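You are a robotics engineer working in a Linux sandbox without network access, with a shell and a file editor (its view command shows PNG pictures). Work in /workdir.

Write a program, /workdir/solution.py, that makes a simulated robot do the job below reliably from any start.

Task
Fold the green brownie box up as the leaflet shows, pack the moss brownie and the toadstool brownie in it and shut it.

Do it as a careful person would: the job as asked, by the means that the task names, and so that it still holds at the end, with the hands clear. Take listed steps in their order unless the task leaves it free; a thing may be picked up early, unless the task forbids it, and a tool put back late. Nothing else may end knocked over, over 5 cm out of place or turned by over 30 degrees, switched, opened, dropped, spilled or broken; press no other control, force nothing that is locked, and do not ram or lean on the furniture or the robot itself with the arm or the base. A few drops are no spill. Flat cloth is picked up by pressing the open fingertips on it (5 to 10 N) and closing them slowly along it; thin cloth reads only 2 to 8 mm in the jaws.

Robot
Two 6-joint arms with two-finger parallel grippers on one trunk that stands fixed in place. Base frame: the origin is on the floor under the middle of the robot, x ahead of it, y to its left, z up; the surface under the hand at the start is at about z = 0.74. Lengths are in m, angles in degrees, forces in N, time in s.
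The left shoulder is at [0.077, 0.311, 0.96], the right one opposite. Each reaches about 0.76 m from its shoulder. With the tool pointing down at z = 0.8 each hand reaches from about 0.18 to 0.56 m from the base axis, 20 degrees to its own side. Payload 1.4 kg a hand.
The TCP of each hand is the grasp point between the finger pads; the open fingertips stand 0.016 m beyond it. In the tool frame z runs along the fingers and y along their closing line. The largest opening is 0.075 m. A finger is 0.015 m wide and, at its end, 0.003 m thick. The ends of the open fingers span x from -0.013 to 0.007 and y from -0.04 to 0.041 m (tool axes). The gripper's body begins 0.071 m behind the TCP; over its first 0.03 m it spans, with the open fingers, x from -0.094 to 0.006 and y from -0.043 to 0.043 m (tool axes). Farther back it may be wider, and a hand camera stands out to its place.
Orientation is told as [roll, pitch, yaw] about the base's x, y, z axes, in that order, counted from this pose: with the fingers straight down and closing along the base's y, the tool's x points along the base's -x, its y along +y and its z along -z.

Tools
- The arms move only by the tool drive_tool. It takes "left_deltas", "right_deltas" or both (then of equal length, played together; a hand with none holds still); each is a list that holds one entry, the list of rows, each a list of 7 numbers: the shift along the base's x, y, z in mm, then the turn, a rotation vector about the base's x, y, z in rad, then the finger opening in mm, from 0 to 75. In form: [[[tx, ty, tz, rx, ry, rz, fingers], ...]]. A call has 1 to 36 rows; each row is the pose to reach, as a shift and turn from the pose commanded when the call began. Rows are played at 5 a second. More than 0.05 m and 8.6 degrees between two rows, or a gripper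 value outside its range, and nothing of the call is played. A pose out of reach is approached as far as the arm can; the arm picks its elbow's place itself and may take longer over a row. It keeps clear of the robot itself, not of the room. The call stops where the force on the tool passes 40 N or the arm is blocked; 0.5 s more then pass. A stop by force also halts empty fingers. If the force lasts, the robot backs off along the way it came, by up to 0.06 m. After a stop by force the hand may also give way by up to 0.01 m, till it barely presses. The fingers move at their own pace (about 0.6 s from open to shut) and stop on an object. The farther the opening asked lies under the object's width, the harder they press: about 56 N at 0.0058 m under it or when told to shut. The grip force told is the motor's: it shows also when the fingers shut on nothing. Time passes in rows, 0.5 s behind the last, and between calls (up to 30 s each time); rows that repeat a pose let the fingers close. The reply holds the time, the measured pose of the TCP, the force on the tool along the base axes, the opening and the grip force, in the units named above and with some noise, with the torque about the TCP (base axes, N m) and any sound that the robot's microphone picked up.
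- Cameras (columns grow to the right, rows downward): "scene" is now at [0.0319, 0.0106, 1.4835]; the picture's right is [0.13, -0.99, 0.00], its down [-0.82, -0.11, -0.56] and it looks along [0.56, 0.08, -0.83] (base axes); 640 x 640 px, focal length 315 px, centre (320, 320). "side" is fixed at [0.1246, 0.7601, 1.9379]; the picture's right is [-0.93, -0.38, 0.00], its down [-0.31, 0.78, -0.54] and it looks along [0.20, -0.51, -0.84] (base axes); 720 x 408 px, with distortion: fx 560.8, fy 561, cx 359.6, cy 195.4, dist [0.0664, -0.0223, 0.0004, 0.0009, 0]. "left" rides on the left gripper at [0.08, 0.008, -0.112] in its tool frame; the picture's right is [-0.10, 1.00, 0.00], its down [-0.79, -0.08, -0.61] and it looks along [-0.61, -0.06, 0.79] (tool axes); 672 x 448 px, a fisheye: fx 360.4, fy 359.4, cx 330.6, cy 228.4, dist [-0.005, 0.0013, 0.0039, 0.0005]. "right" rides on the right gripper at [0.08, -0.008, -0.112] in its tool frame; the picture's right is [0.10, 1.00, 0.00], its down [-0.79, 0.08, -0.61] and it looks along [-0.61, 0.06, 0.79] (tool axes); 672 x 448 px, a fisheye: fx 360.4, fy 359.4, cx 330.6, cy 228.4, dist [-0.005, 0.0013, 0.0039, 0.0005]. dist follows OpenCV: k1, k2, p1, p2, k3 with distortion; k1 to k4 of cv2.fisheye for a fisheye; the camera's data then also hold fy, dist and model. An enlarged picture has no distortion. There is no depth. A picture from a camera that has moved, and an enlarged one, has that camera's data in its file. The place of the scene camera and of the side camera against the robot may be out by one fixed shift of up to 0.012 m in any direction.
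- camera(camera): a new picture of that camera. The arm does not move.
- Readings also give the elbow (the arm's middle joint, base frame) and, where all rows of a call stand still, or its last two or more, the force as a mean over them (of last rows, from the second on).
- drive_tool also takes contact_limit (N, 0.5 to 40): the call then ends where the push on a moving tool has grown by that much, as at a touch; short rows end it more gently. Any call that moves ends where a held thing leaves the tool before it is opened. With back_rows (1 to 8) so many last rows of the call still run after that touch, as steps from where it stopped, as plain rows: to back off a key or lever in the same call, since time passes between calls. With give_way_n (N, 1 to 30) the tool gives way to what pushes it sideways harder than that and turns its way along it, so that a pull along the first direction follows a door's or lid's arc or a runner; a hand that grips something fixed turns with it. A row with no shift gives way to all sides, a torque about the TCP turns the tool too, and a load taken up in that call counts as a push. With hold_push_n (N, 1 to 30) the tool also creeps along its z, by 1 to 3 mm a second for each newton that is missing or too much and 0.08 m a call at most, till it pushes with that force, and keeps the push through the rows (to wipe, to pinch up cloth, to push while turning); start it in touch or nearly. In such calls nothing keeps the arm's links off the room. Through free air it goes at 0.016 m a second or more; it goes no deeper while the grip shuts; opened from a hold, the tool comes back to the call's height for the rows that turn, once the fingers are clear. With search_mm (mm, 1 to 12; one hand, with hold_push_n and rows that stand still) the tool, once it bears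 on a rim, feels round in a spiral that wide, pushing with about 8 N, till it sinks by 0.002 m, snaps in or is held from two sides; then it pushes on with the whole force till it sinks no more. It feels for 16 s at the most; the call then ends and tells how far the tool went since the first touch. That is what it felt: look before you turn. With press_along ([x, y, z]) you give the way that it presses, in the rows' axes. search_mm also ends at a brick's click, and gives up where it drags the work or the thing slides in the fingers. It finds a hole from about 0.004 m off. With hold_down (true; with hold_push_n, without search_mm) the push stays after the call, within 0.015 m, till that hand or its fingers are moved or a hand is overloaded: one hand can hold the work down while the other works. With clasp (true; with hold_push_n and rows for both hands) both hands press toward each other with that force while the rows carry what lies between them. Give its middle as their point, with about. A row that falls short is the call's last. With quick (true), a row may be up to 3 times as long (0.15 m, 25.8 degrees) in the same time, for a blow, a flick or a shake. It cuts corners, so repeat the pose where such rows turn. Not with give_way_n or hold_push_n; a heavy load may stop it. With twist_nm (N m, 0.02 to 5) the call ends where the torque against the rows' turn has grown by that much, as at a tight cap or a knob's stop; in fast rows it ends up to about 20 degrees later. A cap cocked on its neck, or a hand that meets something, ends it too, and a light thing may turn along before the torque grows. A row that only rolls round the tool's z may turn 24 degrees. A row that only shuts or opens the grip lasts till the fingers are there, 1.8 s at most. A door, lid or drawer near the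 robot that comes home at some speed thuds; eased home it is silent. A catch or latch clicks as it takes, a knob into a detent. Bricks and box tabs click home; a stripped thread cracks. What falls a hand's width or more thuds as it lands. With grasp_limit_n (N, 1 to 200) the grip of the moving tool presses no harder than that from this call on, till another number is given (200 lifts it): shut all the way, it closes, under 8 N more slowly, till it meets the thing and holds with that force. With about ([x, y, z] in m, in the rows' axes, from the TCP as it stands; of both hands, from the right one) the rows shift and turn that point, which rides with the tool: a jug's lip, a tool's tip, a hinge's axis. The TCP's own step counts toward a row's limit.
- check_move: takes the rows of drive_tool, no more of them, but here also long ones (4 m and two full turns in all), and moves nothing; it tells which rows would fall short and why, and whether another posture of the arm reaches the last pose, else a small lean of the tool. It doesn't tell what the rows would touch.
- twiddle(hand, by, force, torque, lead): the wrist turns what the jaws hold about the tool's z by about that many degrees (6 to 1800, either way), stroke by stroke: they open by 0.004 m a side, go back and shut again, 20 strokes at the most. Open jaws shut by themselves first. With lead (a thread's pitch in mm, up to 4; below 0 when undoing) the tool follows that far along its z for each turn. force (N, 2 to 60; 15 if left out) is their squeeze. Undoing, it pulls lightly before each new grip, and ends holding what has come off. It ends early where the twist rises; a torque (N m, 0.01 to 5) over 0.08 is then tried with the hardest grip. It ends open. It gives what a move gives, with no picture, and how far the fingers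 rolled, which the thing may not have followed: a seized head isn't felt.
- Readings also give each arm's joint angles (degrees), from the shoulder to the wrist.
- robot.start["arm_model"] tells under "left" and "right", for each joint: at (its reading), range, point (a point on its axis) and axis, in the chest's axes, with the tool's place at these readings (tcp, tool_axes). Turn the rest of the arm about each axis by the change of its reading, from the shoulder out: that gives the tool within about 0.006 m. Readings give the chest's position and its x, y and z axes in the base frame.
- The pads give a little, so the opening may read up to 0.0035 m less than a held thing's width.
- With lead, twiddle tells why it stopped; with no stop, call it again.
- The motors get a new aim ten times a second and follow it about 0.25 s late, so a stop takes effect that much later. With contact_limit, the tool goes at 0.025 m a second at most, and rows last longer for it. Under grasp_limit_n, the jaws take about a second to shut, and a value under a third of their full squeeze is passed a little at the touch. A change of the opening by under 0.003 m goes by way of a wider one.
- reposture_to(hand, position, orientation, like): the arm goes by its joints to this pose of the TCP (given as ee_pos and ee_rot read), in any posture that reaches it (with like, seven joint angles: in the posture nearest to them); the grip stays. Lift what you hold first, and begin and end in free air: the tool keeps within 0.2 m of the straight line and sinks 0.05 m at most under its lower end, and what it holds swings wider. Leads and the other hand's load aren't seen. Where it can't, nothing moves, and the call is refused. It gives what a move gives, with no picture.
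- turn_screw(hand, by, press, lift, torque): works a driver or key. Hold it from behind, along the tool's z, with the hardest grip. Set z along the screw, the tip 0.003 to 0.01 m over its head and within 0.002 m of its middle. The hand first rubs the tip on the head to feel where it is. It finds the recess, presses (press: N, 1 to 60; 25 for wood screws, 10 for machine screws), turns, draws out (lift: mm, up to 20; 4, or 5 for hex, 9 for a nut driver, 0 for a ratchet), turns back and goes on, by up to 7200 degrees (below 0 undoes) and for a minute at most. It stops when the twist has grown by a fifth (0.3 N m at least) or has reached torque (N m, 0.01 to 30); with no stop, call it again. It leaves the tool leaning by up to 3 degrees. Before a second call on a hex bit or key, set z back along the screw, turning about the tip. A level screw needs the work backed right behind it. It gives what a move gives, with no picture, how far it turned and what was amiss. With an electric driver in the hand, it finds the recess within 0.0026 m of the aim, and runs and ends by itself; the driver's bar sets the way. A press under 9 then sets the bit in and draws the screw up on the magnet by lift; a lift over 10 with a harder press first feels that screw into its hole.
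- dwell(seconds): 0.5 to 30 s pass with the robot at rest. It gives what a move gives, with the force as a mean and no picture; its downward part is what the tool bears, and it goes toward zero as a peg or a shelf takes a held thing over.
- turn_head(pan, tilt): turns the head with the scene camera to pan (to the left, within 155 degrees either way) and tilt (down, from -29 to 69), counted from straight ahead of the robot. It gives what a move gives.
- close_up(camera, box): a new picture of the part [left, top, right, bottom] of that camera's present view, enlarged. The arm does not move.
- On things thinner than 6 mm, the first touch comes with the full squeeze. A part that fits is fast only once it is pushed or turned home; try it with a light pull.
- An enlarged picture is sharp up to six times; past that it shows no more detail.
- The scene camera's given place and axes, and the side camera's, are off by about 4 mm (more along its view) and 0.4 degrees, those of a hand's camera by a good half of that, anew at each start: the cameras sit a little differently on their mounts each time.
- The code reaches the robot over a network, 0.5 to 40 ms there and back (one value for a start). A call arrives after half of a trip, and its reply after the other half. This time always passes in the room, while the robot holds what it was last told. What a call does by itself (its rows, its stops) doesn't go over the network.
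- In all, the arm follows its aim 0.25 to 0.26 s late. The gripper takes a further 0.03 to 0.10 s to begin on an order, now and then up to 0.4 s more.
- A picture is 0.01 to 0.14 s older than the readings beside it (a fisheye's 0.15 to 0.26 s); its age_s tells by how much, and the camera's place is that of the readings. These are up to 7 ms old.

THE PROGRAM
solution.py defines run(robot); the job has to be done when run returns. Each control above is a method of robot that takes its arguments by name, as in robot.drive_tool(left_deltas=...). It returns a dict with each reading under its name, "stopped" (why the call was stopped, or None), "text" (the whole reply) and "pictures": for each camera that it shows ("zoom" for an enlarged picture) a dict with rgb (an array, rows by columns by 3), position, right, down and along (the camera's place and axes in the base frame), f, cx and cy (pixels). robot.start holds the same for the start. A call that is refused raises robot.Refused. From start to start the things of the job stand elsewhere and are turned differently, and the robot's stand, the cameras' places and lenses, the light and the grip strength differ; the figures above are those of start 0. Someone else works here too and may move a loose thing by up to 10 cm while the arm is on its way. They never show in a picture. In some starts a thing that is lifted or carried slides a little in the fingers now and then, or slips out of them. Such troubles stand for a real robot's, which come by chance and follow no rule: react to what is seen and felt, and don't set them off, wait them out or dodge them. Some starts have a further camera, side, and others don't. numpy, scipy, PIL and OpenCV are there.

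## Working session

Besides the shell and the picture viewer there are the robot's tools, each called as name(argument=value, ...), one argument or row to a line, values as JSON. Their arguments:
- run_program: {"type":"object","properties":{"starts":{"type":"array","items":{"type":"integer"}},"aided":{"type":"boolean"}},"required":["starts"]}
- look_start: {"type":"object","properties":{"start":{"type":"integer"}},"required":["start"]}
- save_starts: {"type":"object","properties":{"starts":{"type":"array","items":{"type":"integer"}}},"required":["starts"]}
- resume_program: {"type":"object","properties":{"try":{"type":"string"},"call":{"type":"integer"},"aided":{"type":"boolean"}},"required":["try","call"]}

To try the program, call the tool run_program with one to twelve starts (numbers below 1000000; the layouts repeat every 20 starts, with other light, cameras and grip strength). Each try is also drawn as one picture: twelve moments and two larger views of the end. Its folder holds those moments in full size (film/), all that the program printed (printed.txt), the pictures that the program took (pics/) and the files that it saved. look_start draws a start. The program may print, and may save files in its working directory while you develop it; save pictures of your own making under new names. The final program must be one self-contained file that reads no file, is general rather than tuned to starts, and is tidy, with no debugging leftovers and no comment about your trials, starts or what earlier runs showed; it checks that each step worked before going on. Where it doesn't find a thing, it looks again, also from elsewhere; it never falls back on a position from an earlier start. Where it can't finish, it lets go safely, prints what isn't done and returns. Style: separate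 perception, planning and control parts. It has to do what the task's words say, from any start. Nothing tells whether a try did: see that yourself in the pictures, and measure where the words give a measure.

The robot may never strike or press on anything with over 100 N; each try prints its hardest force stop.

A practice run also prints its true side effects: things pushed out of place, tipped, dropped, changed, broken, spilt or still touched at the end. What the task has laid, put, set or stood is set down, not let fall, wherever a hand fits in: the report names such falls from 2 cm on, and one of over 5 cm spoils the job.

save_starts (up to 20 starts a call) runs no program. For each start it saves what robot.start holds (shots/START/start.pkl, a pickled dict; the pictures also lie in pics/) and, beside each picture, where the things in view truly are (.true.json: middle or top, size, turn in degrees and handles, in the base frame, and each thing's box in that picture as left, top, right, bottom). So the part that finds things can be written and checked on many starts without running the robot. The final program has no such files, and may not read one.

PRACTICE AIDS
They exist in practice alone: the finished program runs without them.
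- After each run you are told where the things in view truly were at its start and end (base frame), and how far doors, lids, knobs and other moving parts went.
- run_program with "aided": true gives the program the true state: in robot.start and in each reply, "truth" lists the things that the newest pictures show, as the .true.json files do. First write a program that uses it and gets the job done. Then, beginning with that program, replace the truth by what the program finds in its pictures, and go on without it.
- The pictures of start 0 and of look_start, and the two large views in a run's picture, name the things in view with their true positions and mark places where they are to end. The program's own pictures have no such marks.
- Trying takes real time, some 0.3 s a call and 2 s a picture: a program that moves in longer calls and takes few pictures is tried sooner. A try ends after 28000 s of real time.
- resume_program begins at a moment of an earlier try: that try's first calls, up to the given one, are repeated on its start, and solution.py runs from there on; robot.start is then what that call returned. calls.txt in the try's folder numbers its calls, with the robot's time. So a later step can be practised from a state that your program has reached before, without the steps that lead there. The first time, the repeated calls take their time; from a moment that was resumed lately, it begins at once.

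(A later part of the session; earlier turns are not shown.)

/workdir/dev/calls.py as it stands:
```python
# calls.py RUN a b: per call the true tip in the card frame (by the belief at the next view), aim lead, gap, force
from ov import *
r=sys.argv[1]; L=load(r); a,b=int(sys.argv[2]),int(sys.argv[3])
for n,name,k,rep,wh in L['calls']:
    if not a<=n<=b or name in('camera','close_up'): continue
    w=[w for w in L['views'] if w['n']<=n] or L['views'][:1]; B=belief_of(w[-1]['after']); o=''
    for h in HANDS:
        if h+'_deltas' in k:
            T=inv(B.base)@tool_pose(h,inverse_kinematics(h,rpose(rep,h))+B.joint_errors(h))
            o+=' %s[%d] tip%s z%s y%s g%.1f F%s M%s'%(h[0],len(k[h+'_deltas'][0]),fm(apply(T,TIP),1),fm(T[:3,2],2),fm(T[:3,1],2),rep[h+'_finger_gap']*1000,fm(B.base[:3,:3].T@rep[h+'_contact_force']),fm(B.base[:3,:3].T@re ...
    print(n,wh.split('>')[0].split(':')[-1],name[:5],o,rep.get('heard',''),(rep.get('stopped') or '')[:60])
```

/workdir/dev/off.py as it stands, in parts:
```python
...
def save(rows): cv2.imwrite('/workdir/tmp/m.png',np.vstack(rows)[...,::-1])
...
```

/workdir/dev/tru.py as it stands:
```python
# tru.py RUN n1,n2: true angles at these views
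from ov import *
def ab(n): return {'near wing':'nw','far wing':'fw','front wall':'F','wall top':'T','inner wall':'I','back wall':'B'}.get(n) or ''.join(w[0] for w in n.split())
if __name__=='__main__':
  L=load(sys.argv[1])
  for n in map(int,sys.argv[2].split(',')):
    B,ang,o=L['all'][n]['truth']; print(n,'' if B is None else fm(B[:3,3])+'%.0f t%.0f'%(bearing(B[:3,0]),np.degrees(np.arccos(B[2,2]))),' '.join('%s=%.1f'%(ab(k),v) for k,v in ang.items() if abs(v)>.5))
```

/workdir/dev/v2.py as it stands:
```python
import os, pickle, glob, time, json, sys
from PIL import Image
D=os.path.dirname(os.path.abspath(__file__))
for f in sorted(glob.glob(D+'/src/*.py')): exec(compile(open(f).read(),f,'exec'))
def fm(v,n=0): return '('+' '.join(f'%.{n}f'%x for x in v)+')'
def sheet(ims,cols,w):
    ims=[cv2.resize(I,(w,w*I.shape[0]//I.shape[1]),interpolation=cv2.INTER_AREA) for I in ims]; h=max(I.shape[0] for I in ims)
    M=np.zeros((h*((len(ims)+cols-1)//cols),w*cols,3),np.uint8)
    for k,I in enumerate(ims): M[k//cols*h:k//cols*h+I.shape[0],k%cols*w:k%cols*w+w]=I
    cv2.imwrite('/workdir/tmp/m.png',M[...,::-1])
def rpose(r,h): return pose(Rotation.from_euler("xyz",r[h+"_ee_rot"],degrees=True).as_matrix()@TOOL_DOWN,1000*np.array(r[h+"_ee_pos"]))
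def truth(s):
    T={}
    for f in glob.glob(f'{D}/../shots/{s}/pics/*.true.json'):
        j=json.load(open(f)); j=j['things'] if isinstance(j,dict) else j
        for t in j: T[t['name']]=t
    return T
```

```bash
cd /workdir/dev; python3 calls.py 051_start13 503 524; python3 calls.py 051_start8 540 553;  python3 calls.py 051_start8 574 580; python3 tru.py 051_start13 510,516,525; python3 tru.py 051_start8 547,553,574,580; python3 ov.py 051_start8 547,546,553,552 2 640 raw; cp ../tmp/m.png ../tmp/m8.png; python3 ov.py 051_start13 509,516,515,525 2 640 raw
```

```text
503 1613 drive  l[2] tip(1.8 74.3 40.1) z(0.18 -0.90 -0.39) y(0.02 0.40 -0.92) g0.0 F(-4 2 5) M(0.02 0.03 -0.07)  
504 1616 drive  r[14] tip(14.6 -171.4 31.0) z(0.16 0.92 -0.35) y(-0.00 0.35 0.94) g30.4 F(-0 -1 2) M(-0.12 0.06 0.08)  
505 1617 drive  r[21] tip(8.8 -57.1 65.5) z(0.15 0.71 -0.69) y(0.02 0.69 0.72) g52.0 F(5 -4 -3) M(0.16 0.01 0.10)  
506 1618 drive  l[6] tip(-5.0 123.7 96.3) z(0.17 -0.95 -0.27) y(0.01 0.27 -0.96) g74.8 F(5 -3 -5) M(0.11 0.02 0.05)  
507 1622 dwell   
511 1626 drive  l[4] tip(3.8 86.1 89.1) z(0.18 -0.95 -0.26) y(0.03 0.26 -0.96) g74.8 F(-5 3 5) M(0.01 0.01 -0.10)  
512 1627 drive  l[19] tip(2.3 59.1 54.4) z(0.18 -0.95 -0.24) y(0.03 0.25 -0.97) g74.8 F(-4 8 7) M(-0.06 0.08 -0.12)  
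513 1628 drive  l[4] tip(-0.3 106.2 54.0) z(0.19 -0.95 -0.26) y(0.00 0.26 -0.96) g74.8 F(3 -2 -6) M(-0.03 -0.03 0.12)  
514 1632 dwell   
517 1635 drive  l[12] tip(-3.7 40.3 130.1) z(0.27 -0.49 -0.83) y(0.00 0.86 -0.51) g32.0 F(-7 7 -1) M(-0.13 -0.01 -0.03)  
518 1636 drive  l[16] tip(1.1 51.2 54.9) z(0.27 -0.47 -0.84) y(-0.00 0.87 -0.49) g0.0 F(0 4 22) M(0.04 0.13 0.00)  
519 1637 drive  r[4] tip(0.1 -98.0 102.5) z(0.18 0.67 -0.72) y(0.03 0.73 0.69) g52.0 F(0 1 -4) M(-0.16 -0.04 -0.08)  
520 1638 dwell   
521 1639 drive  l[8] tip(2.8 48.0 122.4) z(0.28 -0.51 -0.81) y(0.01 0.85 -0.53) g0.0 F(-1 0 -4) M(-0.09 -0.03 0.02)  
522 1640 drive  l[19] tip(-144.7 542.2 183.8) z(-0.01 -0.00 -1.00) y(-0.02 1.00 -0.00) g74.4 F(5 3 1) M(-0.04 -0.09 0.04) r[19] tip(-132.2 -340.0 175.8) z(-0.01 0.01 -1.00) y(-0.00 1.00 0.01) g75.2 F(5 -3 1) M(0.01 -0.13 -0.11)  
523 1641 dwell   
524 1644 dwell   
540 1613 drive  l[2] tip(1.9 72.9 41.9) z(0.18 -0.91 -0.38) y(0.03 0.40 -0.92) g0.0 F(-7 4 5) M(-0.04 -0.03 -0.10)  
541 1616 drive  r[15] tip(14.1 -172.3 32.1) z(0.16 0.92 -0.35) y(-0.00 0.35 0.94) g30.2 F(-1 -1 1) M(-0.07 0.06 0.08)  
542 1617 drive  r[21] tip(8.4 -58.6 62.1) z(0.15 0.70 -0.70) y(0.02 0.70 0.71) g52.0 F(4 -3 -2) M(0.15 0.07 0.12)  
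543 1618 drive  l[6] tip(-3.8 124.0 94.0) z(0.18 -0.95 -0.26) y(0.01 0.27 -0.96) g75.0 F(5 -2 -5) M(0.11 0.02 0.08)  
544 1622 dwell   
548 1626 drive  l[4] tip(3.4 90.4 79.4) z(0.18 -0.95 -0.24) y(0.03 0.25 -0.97) g75.0 F(-3 2 4) M(0.03 0.05 -0.11)  
549 1627 drive  l[19] tip(2.4 61.3 61.1) z(0.17 -0.96 -0.22) y(0.03 0.23 -0.97) g75.0 F(-5 12 11) M(0.06 -0.00 0.06)  
550 1628 drive  l[4] tip(1.3 103.3 55.9) z(0.18 -0.95 -0.24) y(0.01 0.25 -0.97) g75.0 F(3 -2 -6) M(-0.01 -0.02 0.10)  
551 1632 dwell   
575 1626 drive  l[4] tip(1.8 87.0 88.4) z(0.18 -0.95 -0.25) y(0.02 0.26 -0.97) g74.7 F(-4 3 4) M(0.03 0.06 -0.12)  
576 1627 drive  l[19] tip(4.4 60.6 61.1) z(0.18 -0.96 -0.22) y(0.04 0.23 -0.97) g74.9 F(-5 11 8) M(-0.23 0.01 -0.02)  
577 1628 drive  l[4] tip(1.2 103.2 56.8) z(0.19 -0.95 -0.25) y(0.00 0.25 -0.97) g74.7 F(3 -2 -6) M(-0.01 -0.06 0.08)  
578 1632 dwell   
510 (404 -104 740)-1 t0 B=90.4 fbe=90.1 l=62.2 nbe=90.1 f=55.1 T=81.1 fw=91.1 F=89.6 I=98.2 nw=93.4 nfe=89.6 fs=90.2
516 (405 -108 740)0 t0 B=88.7 fbe=89.5 T=81.1 F=89.6 l=70.1 nbe=90.0 I=98.1 nfe=89.6 f=99.3 ffe=89.6 fw=91.1 nw=93.4
525 (405 -112 740)1 t0 nbe=89.5 B=88.1 fbe=89.5
547 (411 -101 740)1 t0 B=90.4 fbe=90.1 l=66.7 nbe=90.1 f=54.3 T=81.3 fw=93.9 F=89.6 I=98.0 nw=92.8 fs=88.8 nfe=89.6
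553 (412 -102 740)1 t0 B=89.3 T=81.7 fbe=89.6 F=89.6 l=67.9 I=97.6 f=55.1 nbe=89.6 nfe=89.6 ffe=89.6 fw=93.9 nw=92.8
574 (412 -104 740)1 t0 B=90.4 fbe=90.0 l=63.6 nbe=90.0 f=54.5 T=81.7 fw=93.8 F=89.6 I=97.6 fs=88.8 nw=92.8 nfe=89.6
580 (414 -107 740)1 t0 B=89.4 fbe=89.6 T=81.7 F=89.6 f=55.0 l=70.7 I=97.6 nbe=89.6 nfe=89.6 ffe=89.6 fw=93.6 fs=88.8
```

View /workdir/tmp/m8.png

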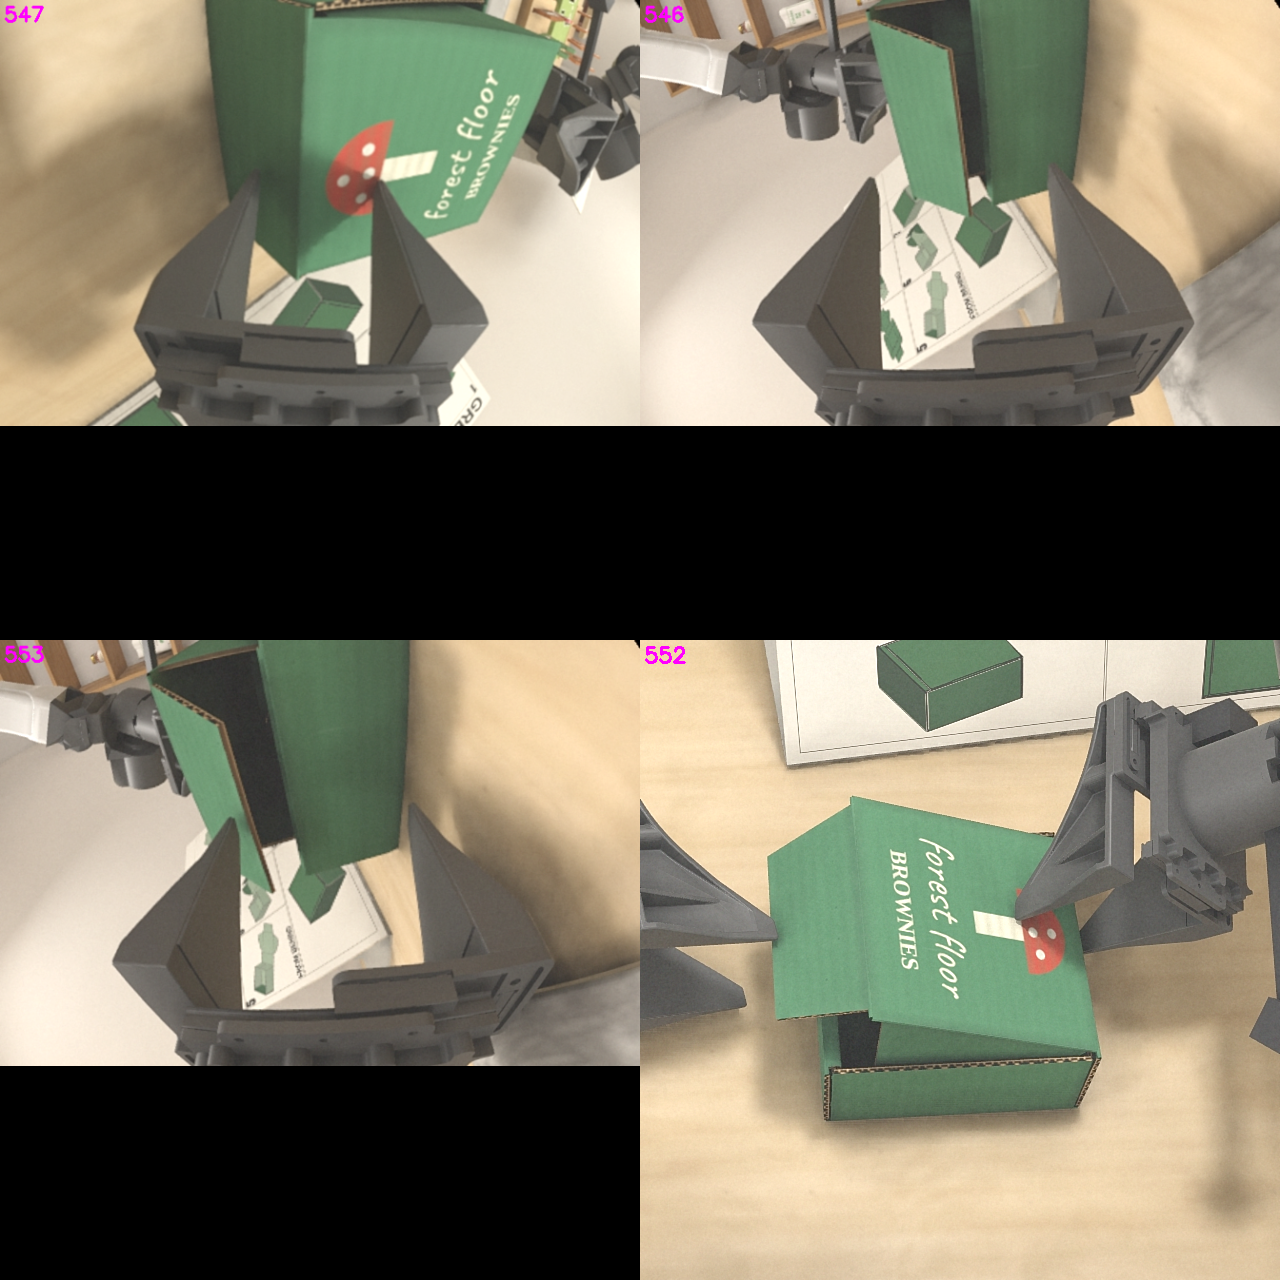

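View /workdir/tmp/m.png

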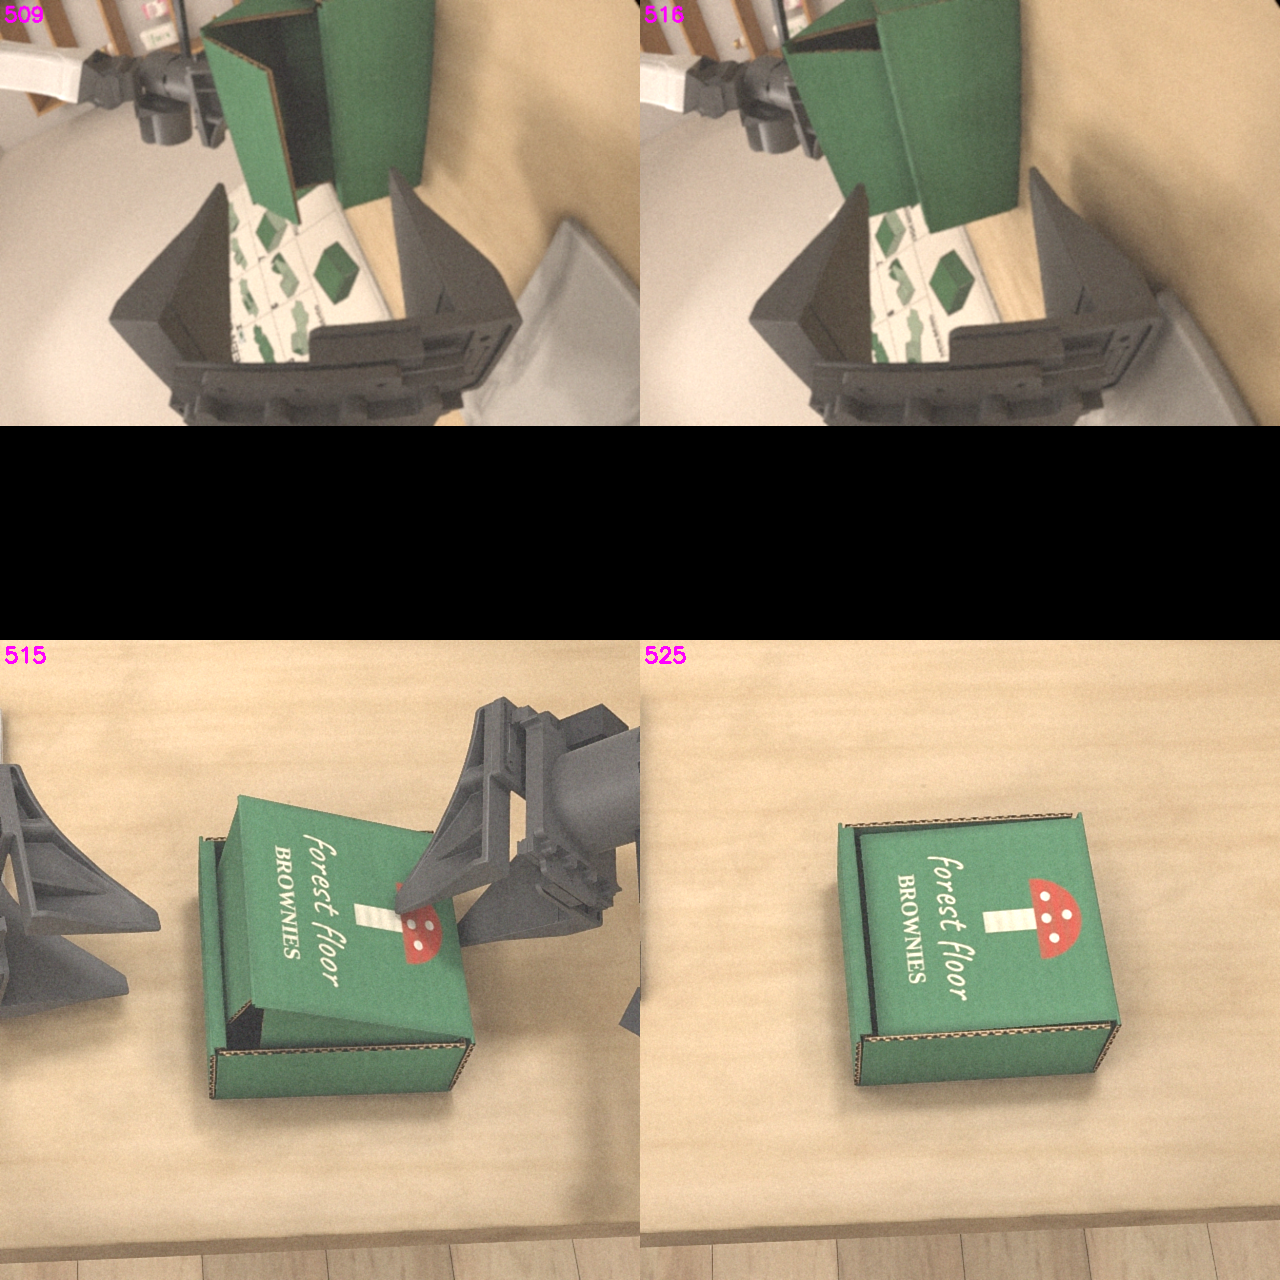

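```bash
cd /workdir; for s in 1 3; do echo "--- $s"; grep -E '==|=>|!!|roll [0-9]|heard|stopped| NO ' runs/051_start$s/log.txt | cut -c1-200 | sed '/== roll/,$!d'; done; sed -n '/== roll/,$p' runs/051_start1/log.txt | cut -c1-230 | head -50
```

```text
--- 1
362 565s == roll the front wall over
384 598s roll 1 (11 54 63) (20 56 67) (-7 4 5) T=53.4 I=11.8 ns=90.4 F=90.4 nbe=90.7 ffe=90.2 nfe=90.1 fs=88.2 fbe=85.1
387 602s roll 3 (9 49 50) (15 49 55) (-2 5 1) T=88.2 I=10.2 F=90.4 ns=90.4 ffe=90.0 nbe=90.7 nfe=90.0 fs=89.2 fbe=85.1
390 605s roll 5 (9 51 37) (12 52 42) (-4 8 5) T=98.0 I=27.4 F=90.4 ns=90.3 ffe=90.0 nbe=90.7 nfe=90.0 fs=90.0 fbe=85.1
393 608s roll 1 (10 56 31) (11 59 32) (-2 8 4) I=52.2 T=97.7 F=90.4 ns=90.4 ffe=90.0 nbe=90.7 nfe=90.0 fs=90.0 fbe=85.1
400 615s !! <run_path>.Stumble: right hand out of reach, approached as far as the arm can: row 1 (row 1: the arm would meet the other arm; short by 0.022 m and 1.0 degrees) ['roll_wall:1369', 'mv:1755
410 634s =>  F=52 T=40 I=54 ns=91 nfe=90 nbe=91 fs=91 ffe=90 fbe=86
410 634s == roll the front wall over
428 659s  #427 L NO 105*0.33 (392 -113)-3 mv0 err(-7 -1 -1)+0.2 t0/1 F=89~2/57 T=52~5/73 I=51~6/37
430 659s  #427 L NO 109*0.34 (392 -113)-3 mv0 err(-7 -1 -0)+0.3 t0/1 F=89~1/57 T=52~5/73 I=51~5/37
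430 659s !! <run_path>.Stumble: the card doesn't look as it should ['roll_wall:1353', 'raise_wall:1402', 'look:1701']
440 677s =>  F=49 T=44 I=48 ns=92 nfe=90 nbe=91 fs=91 ffe=89 fbe=85
440 677s == roll the front wall over
458 705s  #457 L NO 96*0.28 (384 -107)-2 mv0 err(-7 -1 0)+0.1 t0/0 F=89~2/59 T=51~5/69 I=51~6/35 nfe=90~4/89 ffe=88~4/90
460 705s  #457 L NO 98*0.27 (384 -107)-2 mv0 err(-7 -1 1)+0.2 t0/0 F=89~1/59 T=51~5/69 I=54~5/35 ffe=88~4/90
460 705s !! <run_path>.Stumble: the card doesn't look as it should ['roll_wall:1353', 'raise_wall:1402', 'look:1701']
470 724s =>  F=47 T=45 I=46 ns=92 nfe=91 nbe=90 fs=91 ffe=91 fbe=85
470 724s == roll the front wall over
488 752s  #487 L NO 96*0.31 (382 -107)-2 mv0 err(-7 -1 1)+0.3 t0/0 F=89~2/55 T=51~5/68 I=51~6/35 nfe=90~4/89
490 752s  #487 L NO 95*0.31 (382 -107)-2 mv0 err(-7 -1 1)+0.5 t0/0 F=88~1/55 T=52~5/68 I=51~5/35
490 752s !! <run_path>.Stumble: the card doesn't look as it should ['roll_wall:1353', 'raise_wall:1402', 'look:1701']
--- 3
243 410s == roll the front wall over
265 444s roll 1 (7 51 64) (20 56 67) (-6 6 6) T=52.9 I=12.3 ns=89.0 F=90.4 nbe=89.9 ffe=90.1 nfe=90.3 fs=90.3 fbe=89.2
268 446s roll 3 (8 48 48) (15 49 55) (-2 4 1) T=90.2 I=11.2 F=90.4 ns=89.2 nbe=89.9 ffe=90.0 nfe=90.0 fs=90.3 fbe=89.2
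271 449s roll 5 (10 50 40) (12 52 42) (-5 9 7) T=95.3 I=24.9 F=90.4 ns=89.6 ffe=90.0 nbe=89.9 nfe=90.0 fs=90.3 fbe=89.2
273 451s   stopped stopped in row 3 (left hand): the held thing left the tool; the commanded pose is now the measured one
275 453s roll 1 (11 54 35) (11 59 32) (-2 7 6) T=96.0 I=49.1 F=90.3 ns=89.8 ffe=89.9 nbe=89.9 nfe=89.9 fs=90.3 fbe=89.2
280 456s   stopped stopped in row 1 (left hand): the held thing left the tool; the commanded pose is now the measured one
283 460s =>  F=90 T=87 I=65 ns=91 nfe=90 nbe=90 fs=91 ffe=90 fbe=90
283 460s == click its tabs home
284 461s !! <run_path>.Stumble: right hand out of reach, approached as far as the arm can: row 3 (row 3: the arm would meet the other arm; short by 0.014 m and 0.0 degrees) ['click_wall:1410', 'park:1
293 477s =>  F=52 T=43 I=49 ns=91 nfe=90 nbe=90 fs=91 ffe=90 fbe=90
293 477s == roll the front wall over
314 511s roll 1 (6 33 89) (20 56 67) (-9 5 11) I=44.5 ns=91.8 nbe=89.4 T=69.3 F=66.3 ffe=91.5 nfe=89.0 fs=90.3 fbe=88.7
317 515s roll 3 (12 18 79) (15 49 55) (-5 6 12) I=46.8 ns=91.8 nbe=89.4 T=67.1 ffe=104.4 F=69.1 nfe=89.0 fs=90.9 fbe=88.7
320 520s roll 5 (20 8 71) (12 52 42) (-5 5 10) ns=91.8 nbe=89.4 I=51.4 ffe=104.0 T=63.2 fs=91.3 F=70.0 nfe=89.0 fbe=88.7
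325 528s roll 1 (2 37 27) (11 59 32) (-3 5 3) ns=91.9 nbe=89.4 nfe=88.5 ffe=88.2 I=45.6 F=22.4 fs=91.7 T=78.8 fbe=88.7
332 536s !! <run_path>.Stumble: right hand out of reach, approached as far as the arm can: row 3 (row 3: the arm would meet the other arm; short by 0.007 m and 0.0 degrees) ['roll_wall:1369', 'mv:1755
341 552s =>  F=36 T=61 I=28 ns=92 nfe=89 nbe=90 fs=92 ffe=90 fbe=90
341 552s == roll the front wall over
359 580s  #358 L NO 117*0.38 (393 -106)-3 mv0 err(-13 -2 -1)-0.6 t0/0 F=89~2/53 T=49~5/73 I=49~5/40
360 580s !! <run_path>.Stumble: the card doesn't look as it should ['roll_wall:1353', 'raise_wall:1402', 'look:1701']
370 599s =>  F=43 T=47 I=46 ns=91 nfe=89 nbe=90 fs=92 ffe=89 fbe=89
370 599s == roll the front wall over
388 627s  #387 L NO 118*0.62 (396 -106)-2 mv0 err(-13 -3 -0)-0.2 t0/0 F=89~2/65 T=49~5/72 I=48~6/41
391 631s roll 1 (22 43 90) (20 56 67) (-8 5 11) ns=90.7 I=44.3 nbe=89.3 T=70.2 ffe=88.9 F=61.2 nfe=88.7 fs=91.6 fbe=88.6
394 635s roll 3 (27 23 82) (15 49 55) (-2 3 9) ns=90.6 I=47.0 nbe=89.3 ffe=89.0 T=67.8 F=61.7 fs=91.6 nfe=92.6 fbe=88.6
397 639s roll 5 (30 20 74) (12 52 42) (-4 5 10) ns=90.7 I=50.9 nbe=89.3 ffe=89.5 T=64.1 fs=91.6 F=64.6 nfe=96.1 fbe=88.6
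402 648s roll 1 (32 20 69) (11 59 32) (-1 3 9) ns=90.7 I=53.8 nbe=89.3 ffe=88.9 fs=91.7 T=61.4 F=66.7 nfe=101.2 fbe=88.6
402 648s !! <run_path>.Stumble: the inner wall didn't go over the ears ['roll_wall:1364']
362 565s == roll the front wall over
364 571s look roll_wall:1353>raise_wall:1384>approach:1177 l g0 F(0 -0 -3)
366 572s  #366 R ok 194*0.88 (372 -217)-6 mv1 err(-6 -1 -1)+0.7 t0/0 
367 574s look roll_wall:1353>raise_wall:1385>approach:1177 l g0 F(0 -0 2)
369 575s  #369 L ok 323*0.77 (372 -216)-6 mv1 err(-6 0 -1)+0.6 t0/0 
371 578s   jaws right 36.4->2.2 (0,200)
377 593s look roll_wall:1353>raise_wall:1402 l g0 F(7 -4 -3) r g2 F(1 -1 13)
381 594s  #379 S ok 268*0.93 (402 -117)-4 mv3 err(-7 -2 -1)+0.2 t0/0 F=87~1/88 T=4~4/5 I=6~4/4
381 594s  #380 L ok 68*0.99 (402 -116)-4 mv1 err(-7 -1 -1)+0.1 t1/0 T=4~4/5 I=6~4/4
381 594s  #381 R ok 161*0.83 (402 -116)-4 mv0 err(-7 -1 -1)+0.1 t0/0 T=3~4/5 I=6~4/4
384 598s roll 1 (11 54 63) (20 56 67) (-7 4 5) T=53.4 I=11.8 ns=90.4 F=90.4 nbe=90.7 ffe=90.2 nfe=90.1 fs=88.2 fbe=85.1
387 602s roll 3 (9 49 50) (15 49 55) (-2 5 1) T=88.2 I=10.2 F=90.4 ns=90.4 ffe=90.0 nbe=90.7 nfe=90.0 fs=89.2 fbe=85.1
390 605s roll 5 (9 51 37) (12 52 42) (-4 8 5) T=98.0 I=27.4 F=90.4 ns=90.3 ffe=90.0 nbe=90.7 nfe=90.0 fs=90.0 fbe=85.1
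393 608s roll 1 (10 56 31) (11 59 32) (-2 8 4) I=52.2 T=97.7 F=90.4 ns=90.4 ffe=90.0 nbe=90.7 nfe=90.0 fs=90.0 fbe=85.1
393 608s look roll_wall:1365 r g2 F(1 -1 13)
396 609s  #395 L ok 66*0.89 (400 -119)-4 mv4 err(-9 -3 -0)-0.4 t0/0 T=86~10/98 I=65~10/51
396 609s  #396 S ok 85*0.95 (402 -118)-4 mv2 err(-7 -2 -0)-0.3 t0/0 T=86~10/98 I=65~10/51
399 614s   jaws right 2.2->24.1 (24,None)
400 615s !! <run_path>.Stumble: right hand out of reach, approached as far as the arm can: row 1 (row 1: the arm would meet the other arm; short by 0.022 m and 1.0 degrees) ['roll_wall:1369', 'mv:1755', 'move:1170']
402 617s   jaws right 24.1->39.2 (39,None)
405 626s   jaws left 23.8->39.2 (39,None)
408 633s look recover:1231 
410 634s  #410 S ok 425*0.94 (373 -119)-0 mv29 err(-7 -1 0)-0.2 t0/0 F=52~1 T=40~6/57 I=54~6/31
410 634s =>  F=52 T=40 I=54 ns=91 nfe=90 nbe=91 fs=91 ffe=90 fbe=86
410 634s == roll the front wall over
411 636s look roll_wall:1353>raise_wall:1384>approach:1177 
413 637s  #413 R ok 233*0.80 (372 -118)-0 mv1 err(-8 0 1)-0.1 t0/0 T=39~6/57 I=52~6/31
414 641s look roll_wall:1353>raise_wall:1385>approach:1177 l g0 F(0 -0 4)
416 642s  #416 L ok 238*0.86 (372 -118)-0 mv0 err(-8 0 1)-0.1 t0/0 T=42~5/57 I=49~5/31
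418 645s   jaws right 36.0->2.2 (0,200)
424 658s look roll_wall:1353>raise_wall:1402 l g0 F(-7 4 2) r g2 F(3 2 3)
428 659s  #426 S ok 190*0.83 (392 -113)-3 mv6 err(-7 -1 -1)+0.2 t0/1 F=89~2/57 T=52~5/73 I=51~6/37
428 659s  #427 L NO 105*0.33 (392 -113)-3 mv0 err(-7 -1 -1)+0.2 t0/1 F=89~2/57 T=52~5/73 I=51~6/37
428 659s  #428 R ok 157*0.68 (392 -113)-3 mv0 err(-7 -1 -1)+0.2 t0/1 F=89~2/57 T=52~5/73 I=51~5/37
430 659s  #430 S ok 191*0.76 (392 -113)-3 mv5 err(-7 -1 -0)+0.3 t0/1 F=89~1/57 T=52~5/73 I=51~5/37
430 659s  #427 L NO 109*0.34 (392 -113)-3 mv0 err(-7 -1 -0)+0.3 t0/1 F=89~1/57 T=52~5/73 I=51~5/37
430 659s  #428 R ok 156*0.67 (392 -113)-3 mv0 err(-7 -1 -0)+0.3 t0/1 F=89~1/57 T=52~5/73 I=51~5/37
430 659s !! <run_path>.Stumble: the card doesn't look as it should ['roll_wall:1353', 'raise_wall:1402', 'look:1701']
432 663s   jaws right 2.2->25.2 (25,None)
435 667s   jaws left 0.0->24.8 (25,None)
438 676s look recover:1231 
440 677s  #440 S ok 540*0.96 (386 -105)-1 mv10 err(-8 -1 -1)+0.7 t0/0 F=49~1 T=44~6 I=48~6
440 677s =>  F=49 T=44 I=48 ns=92 nfe=90 nbe=91 fs=91 ffe=89 fbe=85
440 677s == roll the front wall over
441 683s look roll_wall:1353>raise_wall:1384>approach:1177 
443 684s  #443 R ok 244*0.80 (386 -104)-1 mv1 err(-8 -0 -0)+0.8 t0/0 T=42~6/57 I=48~6/31 ffe=88~2/90
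444 688s look roll_wall:1353>raise_wall:1385>approach:1177 l g0 F(1 1 3)
446 689s  #446 L ok 231*0.81 (386 -104)-1 mv0 err(-8 -0 -0)+0.7 t0/0 T=46~5/57 I=44~5/31
448 692s   jaws right 36.0->2.2 (0,200)
454 704s look roll_wall:1353>raise_wall:1402 l g0 F(-6 4 2) r g2 F(1 3 3)
```

```bash
cd /workdir; for s in 6 16; do echo "--- $s"; sed -n '/== fold the far wing/,$p' runs/051_start$s/log.txt | cut -c1-230 | head -52; done; sed -n '/== fold the far wing/,/!!/p' runs/051_start13/log.txt | cut -c1-200 | head -14
```

```text
--- 6
383 605s == fold the far wing up
385 609s   jaws left 35.4->8.8 (0,25)
385 609s look fold_wing:1507>hold_tray:1466>take_tray:1442 l g9 F(2 -2 4)
387 610s  #387 L ok 223*0.91 (395 -118)-4 mv2 err(-11 -4 -0)-1.4 t0/1 T=84~7/82 I=102~7/98
389 617s look fold_wing:1517>take_lid_part:1485 l g9 F(-9 3 4)
392 618s  #391 S ok 369*0.93 (417 -83)-33 mv16 err(-12 -6 -1)-0.8 t46/45 T=84~7/83 I=102~7/97 B=-3~1/-2 l=-2~1
392 618s  #392 L ok 156*0.84 (417 -83)-33 mv1 err(-11 -6 -1)-0.9 t46/45 T=84~7/83 I=102~7/97
393 620s look fold_wing:1517>take_lid_part:1487 l g9 F(-10 2 5)
395 621s  #395 R ok 94*0.87 (417 -83)-33 mv1 err(-11 -6 -0)-1.0 t46/45 T=84~7/83 I=102~7/97
398 625s   jaws right 49.9->1.8 (0,200)
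404 659s   jaws right 1.8->29.8 (30,None)
405 660s look fold_wing:1534>leave_lid_part:1495 l g9 F(0 -1 5)
408 661s  #407 S ok 367*0.95 (401 -100)-35 mv14 err(-9 -7 -5)-0.5 t15/15 T=84~7/83 I=102~7/97 fw=90~1/93
408 661s  #408 R ok 356*0.77 (400 -100)-35 mv2 err(-10 -7 -4)-0.7 t15/15 T=84~7/83 I=102~7/97 fw=92~1/93
409 663s =>  F=90 T=84 I=102 B=39 ns=91 nfe=90 nbe=90 fs=90 fw=92 ffe=90 fbe=90
409 663s == fold the near wing up
411 668s look fold_wing:1517>take_lid_part:1485 l g9 F(-3 3 -1)
414 669s  #413 S ok 361*0.96 (403 -100)-34 mv14 err(-10 -6 -4)-1.0 t15/15 T=84~7/83 I=102~7/97
414 669s  #414 L ok 172*0.95 (401 -99)-34 mv4 err(-12 -6 -1)-1.1 t15/15 T=84~7/83 I=102~7/97
415 671s look fold_wing:1517>take_lid_part:1487 l g9 F(1 1 -2)
417 672s  #417 R NO 101*0.68 (401 -99)-34 mv0 err(-13 -7 -1)-1.1 t15/14 T=84~7/83 I=102~7/97
417 672s !! <run_path>.Stumble: the card doesn't look as it should ['fold_wing:1517', 'take_lid_part:1487', 'look:1701']
419 675s   jaws right 49.8->64.6 (65,None)
423 681s   jaws left 9.0->25.0 (25,None)
426 692s look recover:1231 
428 693s  #428 S ok 456*0.94 (388 -104)-34 mv2 err(-11 -5 1)-0.5 t0/0 T=83~7 I=103~7 B=34~1/35 nw=-3~5/0
428 693s =>  F=90 T=83 I=103 B=34 ns=91 nw=-3 nfe=90 nbe=90 fs=90 fw=92 ffe=90 fbe=90
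428 693s == fold the near wing up
429 699s look fold_wing:1507>hold_tray:1465>restore_tray:1458>take_tray:1438>approach:1177 
431 700s  #431 L ok 285*0.98 (389 -104)-35 mv1 err(-10 -5 0)-0.5 t0/0 T=84~7/83 I=102~7/96 nw=-4~5
433 704s   jaws left 36.0->8.8 (0,25)
433 704s look fold_wing:1507>hold_tray:1465>restore_tray:1458>take_tray:1442 l g9 F(2 -3 2)
435 705s  #435 L ok 228*0.94 (389 -105)-35 mv1 err(-9 -5 -1)-0.7 t0/0 T=84~7/84 I=102~7/97 nw=-5~5
438 710s   jaws left 8.8->29.8 (30,None)
439 712s look fold_wing:1507>hold_tray:1465>restore_tray:1461 
442 713s  #441 L ok 316*0.92 (405 -102)-4 mv1 err(-12 -6 1)-1.0 t0/0 T=84~7/83 I=102~7/96 nw=-5~5/0
442 713s  #442 S ok 342*0.96 (405 -103)-4 mv1 err(-12 -7 1)-0.9 t0/0 T=84~7/83 I=102~7/96 nw=-2~2/0
444 718s   jaws left 35.8->8.8 (0,25)
444 718s look fold_wing:1507>hold_tray:1466>take_tray:1442 l g9 F(1 -1 3)
446 719s  #446 L ok 219*0.95 (406 -103)-4 mv1 err(-10 -4 -1)-1.0 t0/0 T=84~7/84 I=102~7/97
447 723s !! <run_path>.Stumble: right hand out of reach, approached as far as the arm can: row 17 (row 17: the arm would meet the robot's body; short by 0.004 m and 9.0 degrees) ['fold_wing:1511', 'swing:1013', 'move:996']
449 726s   jaws right 49.8->64.6 (65,None)
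453 731s   jaws left 8.8->24.8 (25,None)
456 742s look recover:1231 
458 743s  #458 S ok 453*0.97 (402 -84)-2 mv21 err(-10 -7 1)-0.8 t0/0 T=84~7 I=102~7 f=-2~4/-1
458 743s =>  F=90 T=84 I=102 B=34 ns=91 nfe=90 nbe=90 fs=91 fw=92 ffe=90 fbe=90
458 743s == fold the near wing up
459 748s look fold_wing:1507>hold_tray:1466>take_tray:1438>approach:1177 
461 749s  #461 L ok 274*0.95 (402 -83)-2 mv1 err(-10 -6 1)-0.8 t0/0 T=84~6/83 I=102~6/96
463 754s   jaws left 35.8->8.6 (0,25)
463 754s look fold_wing:1507>hold_tray:1466>take_tray:1442 l g9 F(-2 3 3)
465 755s  #465 L ok 182*0.94 (402 -83)-2 mv1 err(-10 -5 1)-0.9 t0/0 T=84~6/84 I=102~6/97
--- 16
413 631s == fold the far wing up
415 636s   jaws left 35.3->8.7 (0,25)
415 636s look fold_wing:1507>hold_tray:1466>take_tray:1442 l g9 F(1 -0 4)
417 637s  #417 L ok 194*0.85 (381 -119)-2 mv1 err(-10 -4 0)-1.3 t0/0 T=81~10/83 I=98~10/98
419 643s look fold_wing:1517>take_lid_part:1485 l g9 F(-10 2 5)
422 644s  #421 S ok 420*0.95 (409 -95)-35 mv4 err(-11 -6 1)-0.7 t44/44 T=80~9/83 I=98~10/98 B=-2~1
422 644s  #422 L ok 179*0.84 (410 -95)-35 mv2 err(-10 -6 -0)-0.8 t44/44 T=80~9/83 I=98~10/98
423 646s look fold_wing:1517>take_lid_part:1487 l g9 F(-8 1 5)
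425 647s  #425 R ok 77*0.82 (411 -95)-35 mv0 err(-10 -6 -0)-0.8 t44/44 T=80~9/83 I=98~10/98
428 651s   jaws right 49.8->1.7 (0,200)
434 685s   jaws right 1.7->29.7 (30,None)
435 687s look fold_wing:1534>leave_lid_part:1495 l g9 F(5 -4 4)
438 688s  #437 S ok 377*0.98 (400 -106)-35 mv1 err(-11 -5 1)-1.1 t14/14 T=80~9/83 I=98~10/98
438 688s  #438 R ok 328*0.80 (401 -106)-35 mv1 err(-10 -6 -0)-1.2 t14/14 T=80~9/83 I=98~10/98
439 689s =>  F=90 T=80 I=98 B=41 ns=91 nfe=90 nbe=90 fs=90 fw=92 ffe=90 fbe=89
439 689s == fold the near wing up
441 694s look fold_wing:1517>take_lid_part:1485 l g9 F(-3 2 7)
444 695s  #443 S ok 372*0.98 (400 -106)-35 mv1 err(-11 -6 0)-1.0 t14/14 T=80~9/83 I=98~10/98
444 695s  #444 L ok 187*0.92 (400 -106)-35 mv1 err(-10 -6 -0)-1.1 t14/14 T=80~9/83 I=98~10/98
445 696s look fold_wing:1517>take_lid_part:1487 l g9 F(-2 2 7)
447 697s  #447 R NO 119*0.70 (400 -106)-35 mv0 err(-10 -5 -0)-1.1 t14/14 T=80~9/83 I=98~10/98
447 697s !! <run_path>.Stumble: the card doesn't look as it should ['fold_wing:1517', 'take_lid_part:1487', 'look:1701']
449 701s   jaws right 49.7->64.7 (65,None)
453 706s   jaws left 8.7->24.6 (25,None)
456 714s look recover:1231 
458 715s  #458 S ok 409*0.93 (399 -108)-35 mv1 err(-10 -5 1)-1.1 t0/0 T=79~9 I=98~10 B=37~1 f=1~4/-1 nw=-2~4/0
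458 715s =>  F=90 T=79 I=98 B=37 ns=91 nfe=90 nbe=90 fs=90 fw=92 ffe=90 fbe=89
458 715s == fold the near wing up
459 721s look fold_wing:1507>hold_tray:1465>restore_tray:1458>take_tray:1438>approach:1177 
461 722s  #461 L ok 295*0.89 (400 -108)-35 mv1 err(-9 -5 1)-1.3 t0/0 T=80~9/83 I=98~10/96 f=1~4/-1
463 726s   jaws left 36.4->9.0 (0,25)
463 726s look fold_wing:1507>hold_tray:1465>restore_tray:1458>take_tray:1442 l g9 F(-2 0 1)
465 727s  #465 L ok 198*0.86 (397 -112)-35 mv5 err(-10 -5 -0)-1.4 t0/0 T=80~9/83 I=98~10/97
468 732s   jaws left 9.0->30.0 (30,None)
469 733s look fold_wing:1507>hold_tray:1465>restore_tray:1461 
472 734s  #471 L ok 315*0.86 (406 -106)-3 mv0 err(-11 -6 1)-1.2 t0/0 T=81~8/83 I=98~10/96
472 734s  #472 S ok 333*0.95 (406 -106)-3 mv1 err(-11 -6 1)-1.0 t0/0 T=81~8/83 I=98~10/96 nw=-1~2
474 739s   jaws left 36.0->8.8 (0,25)
474 739s look fold_wing:1507>hold_tray:1466>take_tray:1442 l g9 F(-2 0 3)
476 740s  #476 L ok 224*0.85 (407 -110)-3 mv4 err(-10 -5 -1)-0.8 t0/0 T=81~8/84 I=98~10/97
477 743s !! <run_path>.Stumble: right hand out of reach, approached as far as the arm can: row 12 (row 12: joint 4, 6 at its end (1 is at the shoulder); short by 0.009 m and 7.0 degrees) ['fold_wing:1511', 'swing:1013', 'move:996'
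477 743s end left (-1.8 -0.6 1.5 -1.0 2.1 0.2) right (0.2 -0.4 1.4 1.6 -2.0 -0.4)
331 538s == fold the far wing up
333 543s   jaws left 35.2->8.8 (0,25)
333 543s look fold_wing:1507>hold_tray:1466>take_tray:1442 l g9 F(-2 4 3)
335 544s  #335 L ok 229*0.92 (398 -126)-4 mv1 err(-4 -3 -1)-0.2 t0/0 T=81~10/81 I=98~10/100
337 550s look fold_wing:1517>take_lid_part:1485 l g9 F(-9 1 7)
340 551s  #339 S ok 373*0.92 (407 -98)-36 mv4 err(-5 -2 1)-0.6 t48/47 T=81~9/81 I=98~10/100 B=-2~1
340 551s  #340 L ok 218*0.79 (408 -98)-36 mv1 err(-4 -3 -0)-0.6 t48/47 T=81~9/81 I=98~10/100
341 553s look fold_wing:1517>take_lid_part:1487 l g9 F(-10 1 7)
343 554s  #343 R NO 72*0.78 (408 -98)-36 mv0 err(-4 -3 -0)+0.4 t48/47 T=81~9/81 I=98~10/100
343 554s !! <run_path>.Stumble: the card doesn't look as it should ['fold_wing:1517', 'take_lid_part:1487', 'look:1701']
354 574s == fold the far wing up
355 580s look fold_wing:1507>hold_tray:1465>restore_tray:1458>take_tray:1438>approach:1177 
357 581s  #357 L ok 324*0.91 (394 -116)-37 mv0 err(-4 -3 1)+0.1 t0/0 T=80~9/81 I=98~10/99 f=2~4/0 nw=2~7
359 585s   jaws left 35.6->8.8 (0,25)
```

```bash
cd /workdir/dev; python3 ov.py 051_start6 417,395 2 500; cp ../tmp/m.png ../tmp/a.png; python3 ov.py 051_start16 447,425 2 500; cp ../tmp/m.png ../tmp/b.png; python3 ov.py 051_start13 343 2 500; python3 - <<'E'
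from PIL import Image
ims=[Image.open(f'/workdir/tmp/{n}.png') for n in 'abm']
W=Image.new('RGB',(1000,sum(i.height for i in ims))); y=0
for i in ims: W.paste(i,(0,y)); y+=i.height
W.save('/workdir/tmp/m.png')
E
cat v2.py; cat off.py | head -60
```

```text
import os, pickle, glob, time, json, sys
from PIL import Image
D=os.path.dirname(os.path.abspath(__file__))
for f in sorted(glob.glob(D+'/src/*.py')): exec(compile(open(f).read(),f,'exec'))
def fm(v,n=0): return '('+' '.join(f'%.{n}f'%x for x in v)+')'
def sheet(ims,cols,w):
    ims=[cv2.resize(I,(w,w*I.shape[0]//I.shape[1]),interpolation=cv2.INTER_AREA) for I in ims]; h=max(I.shape[0] for I in ims)
    M=np.zeros((h*((len(ims)+cols-1)//cols),w*cols,3),np.uint8)
    for k,I in enumerate(ims): M[k//cols*h:k//cols*h+I.shape[0],k%cols*w:k%cols*w+w]=I
    cv2.imwrite('/workdir/tmp/m.png',M[...,::-1])
def rpose(r,h): return pose(Rotation.from_euler("xyz",r[h+"_ee_rot"],degrees=True).as_matrix()@TOOL_DOWN,1000*np.array(r[h+"_ee_pos"]))
def truth(s):
    T={}
    for f in glob.glob(f'{D}/../shots/{s}/pics/*.true.json'):
        j=json.load(open(f)); j=j['things'] if isinstance(j,dict) else j
        for t in j: T[t['name']]=t
    return T
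# offline clearance checks and drawings
import numpy as np, cv2, os
D=os.path.dirname(os.path.abspath(__file__))
for f in ('core.py','box.py','ctl.py','dbg.py'): exec(open(f'{D}/{f}').read())
from scipy.spatial import cKDTree, ConvexHull
def fill(V,step=5):
    V=np.array(V,float); H=ConvexHull(V); P=[]
    for s in H.simplices:
        a,b,c=V[s]; n=int(max(np.linalg.norm(b-a),np.linalg.norm(c-a),np.linalg.norm(c-b))/step)+1
        i,j=np.meshgrid(np.arange(n+1),np.arange(n+1)); m=i+j<=n
        P.append(a+np.outer(i[m]/n,b-a)+np.outer(j[m]/n,c-a))
    P=np.vstack(P); return P[np.unique(np.round(P/step*1.5),axis=0,return_index=True)[1]]
def cube(x0,x1,y0,y1,z0,z1): return [(x,y,z) for x in(x0,x1) for y in(y0,y1) for z in(z0,z1)]
def cyl(a,b,r):
    a,b=np.array(a,float),np.array(b,float); d=(b-a)/np.linalg.norm(b-a); u=np.cross(d,[.3,.5,.8]); u/=np.linalg.norm(u); v=np.cross(d,u)
    return [e+r*(np.cos(t)*u+np.sin(t)*v) for e in(a,b) for t in np.arange(10)*np.pi/5]
SEC=[(16,-6,3),(-6,-24,8),(-28,-50,14),(-55,-94,20),(-71,-94,20)]
FIN=[[(x,y,z) for z,w,t in SEC[i:i+2] for x in(6,w) for y in(0,t)] for i in range(4)]
BODY=[cube(-94,6,-43,43,-101,-71),cyl((-44,0,-101),(-44,0,-140),30),cyl((-44,0,-140),(-44,0,-195),36),cube(78,112,-22,22,-140,-105),cube(-14,85,-4,4,-130,-120)]
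FINP=np.vstack([fill(f,3) for f in FIN]); BODYP=np.vstack([fill(b,7) for b in BODY])
def hand_parts(T,gap):
    o=[apply(T,np.array(f)*[1,s,1]+[0,s*gap/2,0]) for f in FIN for s in(1,-1)]
    return o+[apply(T,b) for b in BODY]
def hand_cloud(T,gap): return apply(T,np.vstack([FINP*[1,s,1]+[0,s*gap/2,0] for s in(1,-1)]+[BODYP]))
def arm_caps(h,T):
    _,p,_=arm_chain(h,inverse_kinematics(h,T)); return [(p[1],p[2],45),(p[2],p[3],38),(p[3],p[4],40)]
def capdist(P,caps):
    o=1e9
    for a,b,r in caps:
        t=np.clip((P-a)@(b-a)/((b-a)@(b-a)),0,1); o=min(o,np.linalg.norm(P-a-np.outer(t,b-a),axis=1).min()-r)
    return o
def hands_gap(TL,gL,TR,gR):
    L,R=hand_cloud(TL,gL)[::3],hand_cloud(TR,gR)[::3]; cl,cr=arm_caps('left',TL),arm_caps('right',TR)
    d=cKDTree(L).query(R)[0].min()
    return min(d,capdist(L,cr),capdist(R,cl),*[capdist(np.linspace(a,b,12),cr)-r for a,b,r in cl])
def margin(h,T):
    q=inverse_kinematics(h,T); e=apart(arm_chain(h,q)[0],T)[0]
    return joint_margin(q) if e<1 else -e
def panel_gap(P,T,name):
    Q=apply(inv(T),P); poly=np.array(PANELS[name][3],float); a=poly; b=np.roll(poly,-1,0)
    t=np.clip(np.einsum('nkd,kd->nk',Q[:,None,:2]-a,b-a)/((b-a)**2).sum(1),0,1)
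    d=np.linalg.norm(Q[:,None,:2]-a-t[...,None]*(b-a),axis=2).min(1)
    ins=(((a[:,1]>Q[:,1:2])!=(b[:,1]>Q[:,1:2]))&(Q[:,:1]<(b[:,0]-a[:,0])*(Q[:,1:2]-a[:,1])/(b[:,1]-a[:,1]+1e-9)+a[:,0])).sum(1)%2
    return (np.hypot(d*(1-ins),Q[:,2]-1.5)-1.5).min()
def box_gaps(T,gap,B,ang,skip=25,lim=12):
    P=hand_cloud(T,gap); P=P[apply(inv(T),P)[:,2]<16-skip]; ps=panel_poses(B,ang)
    o={n:panel_gap(P[::2],ps[n],n) for n in PANELS}; o['table']=P[:,2].min()-TABLE
    return {k:round(v) for k,v in o.items() if v<lim}
def draw(B,ang,hands,views=((200,35),(180,89),(270,10)),size=420,span=520,centre=None):
    polys=[]; ps=panel_poses(B,ang); c=B[:3,3]+[0,0,50] if centre is None else np.array(centre)
    for n in PANELS: polys.append((apply(ps[n],[(x,y,1.5) for x,y in PANELS[n][3]]),(60,170,90),n))
    for h,(T,g) in hands.items():
        for V in hand_parts(T,g)+[np.array(cyl(a,b,r)) for a,b,r in arm_caps(h,T)[1:]]:
            for s in ConvexHull(V).simplices: polys.append((V[s],(200,120,120) if h=='left' else (120,120,210),None))
    out=[]
    for az,el in views:
        w=np.array([np.cos(np.radians(az))*np.cos(np.radians(el)),np.sin(np.radians(az))*np.cos(np.radians(el)),np.sin(np.radians(el))])
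        r=np.cross(UP,w); r/=np.linalg.norm(r); u=np.cross(w,r)
        I=np.full((size,size,3),245,np.uint8); Z=np.full((size,size),-1e9); yy,xx=np.mgrid[:size,:size]
        for V,col,n in polys:
```

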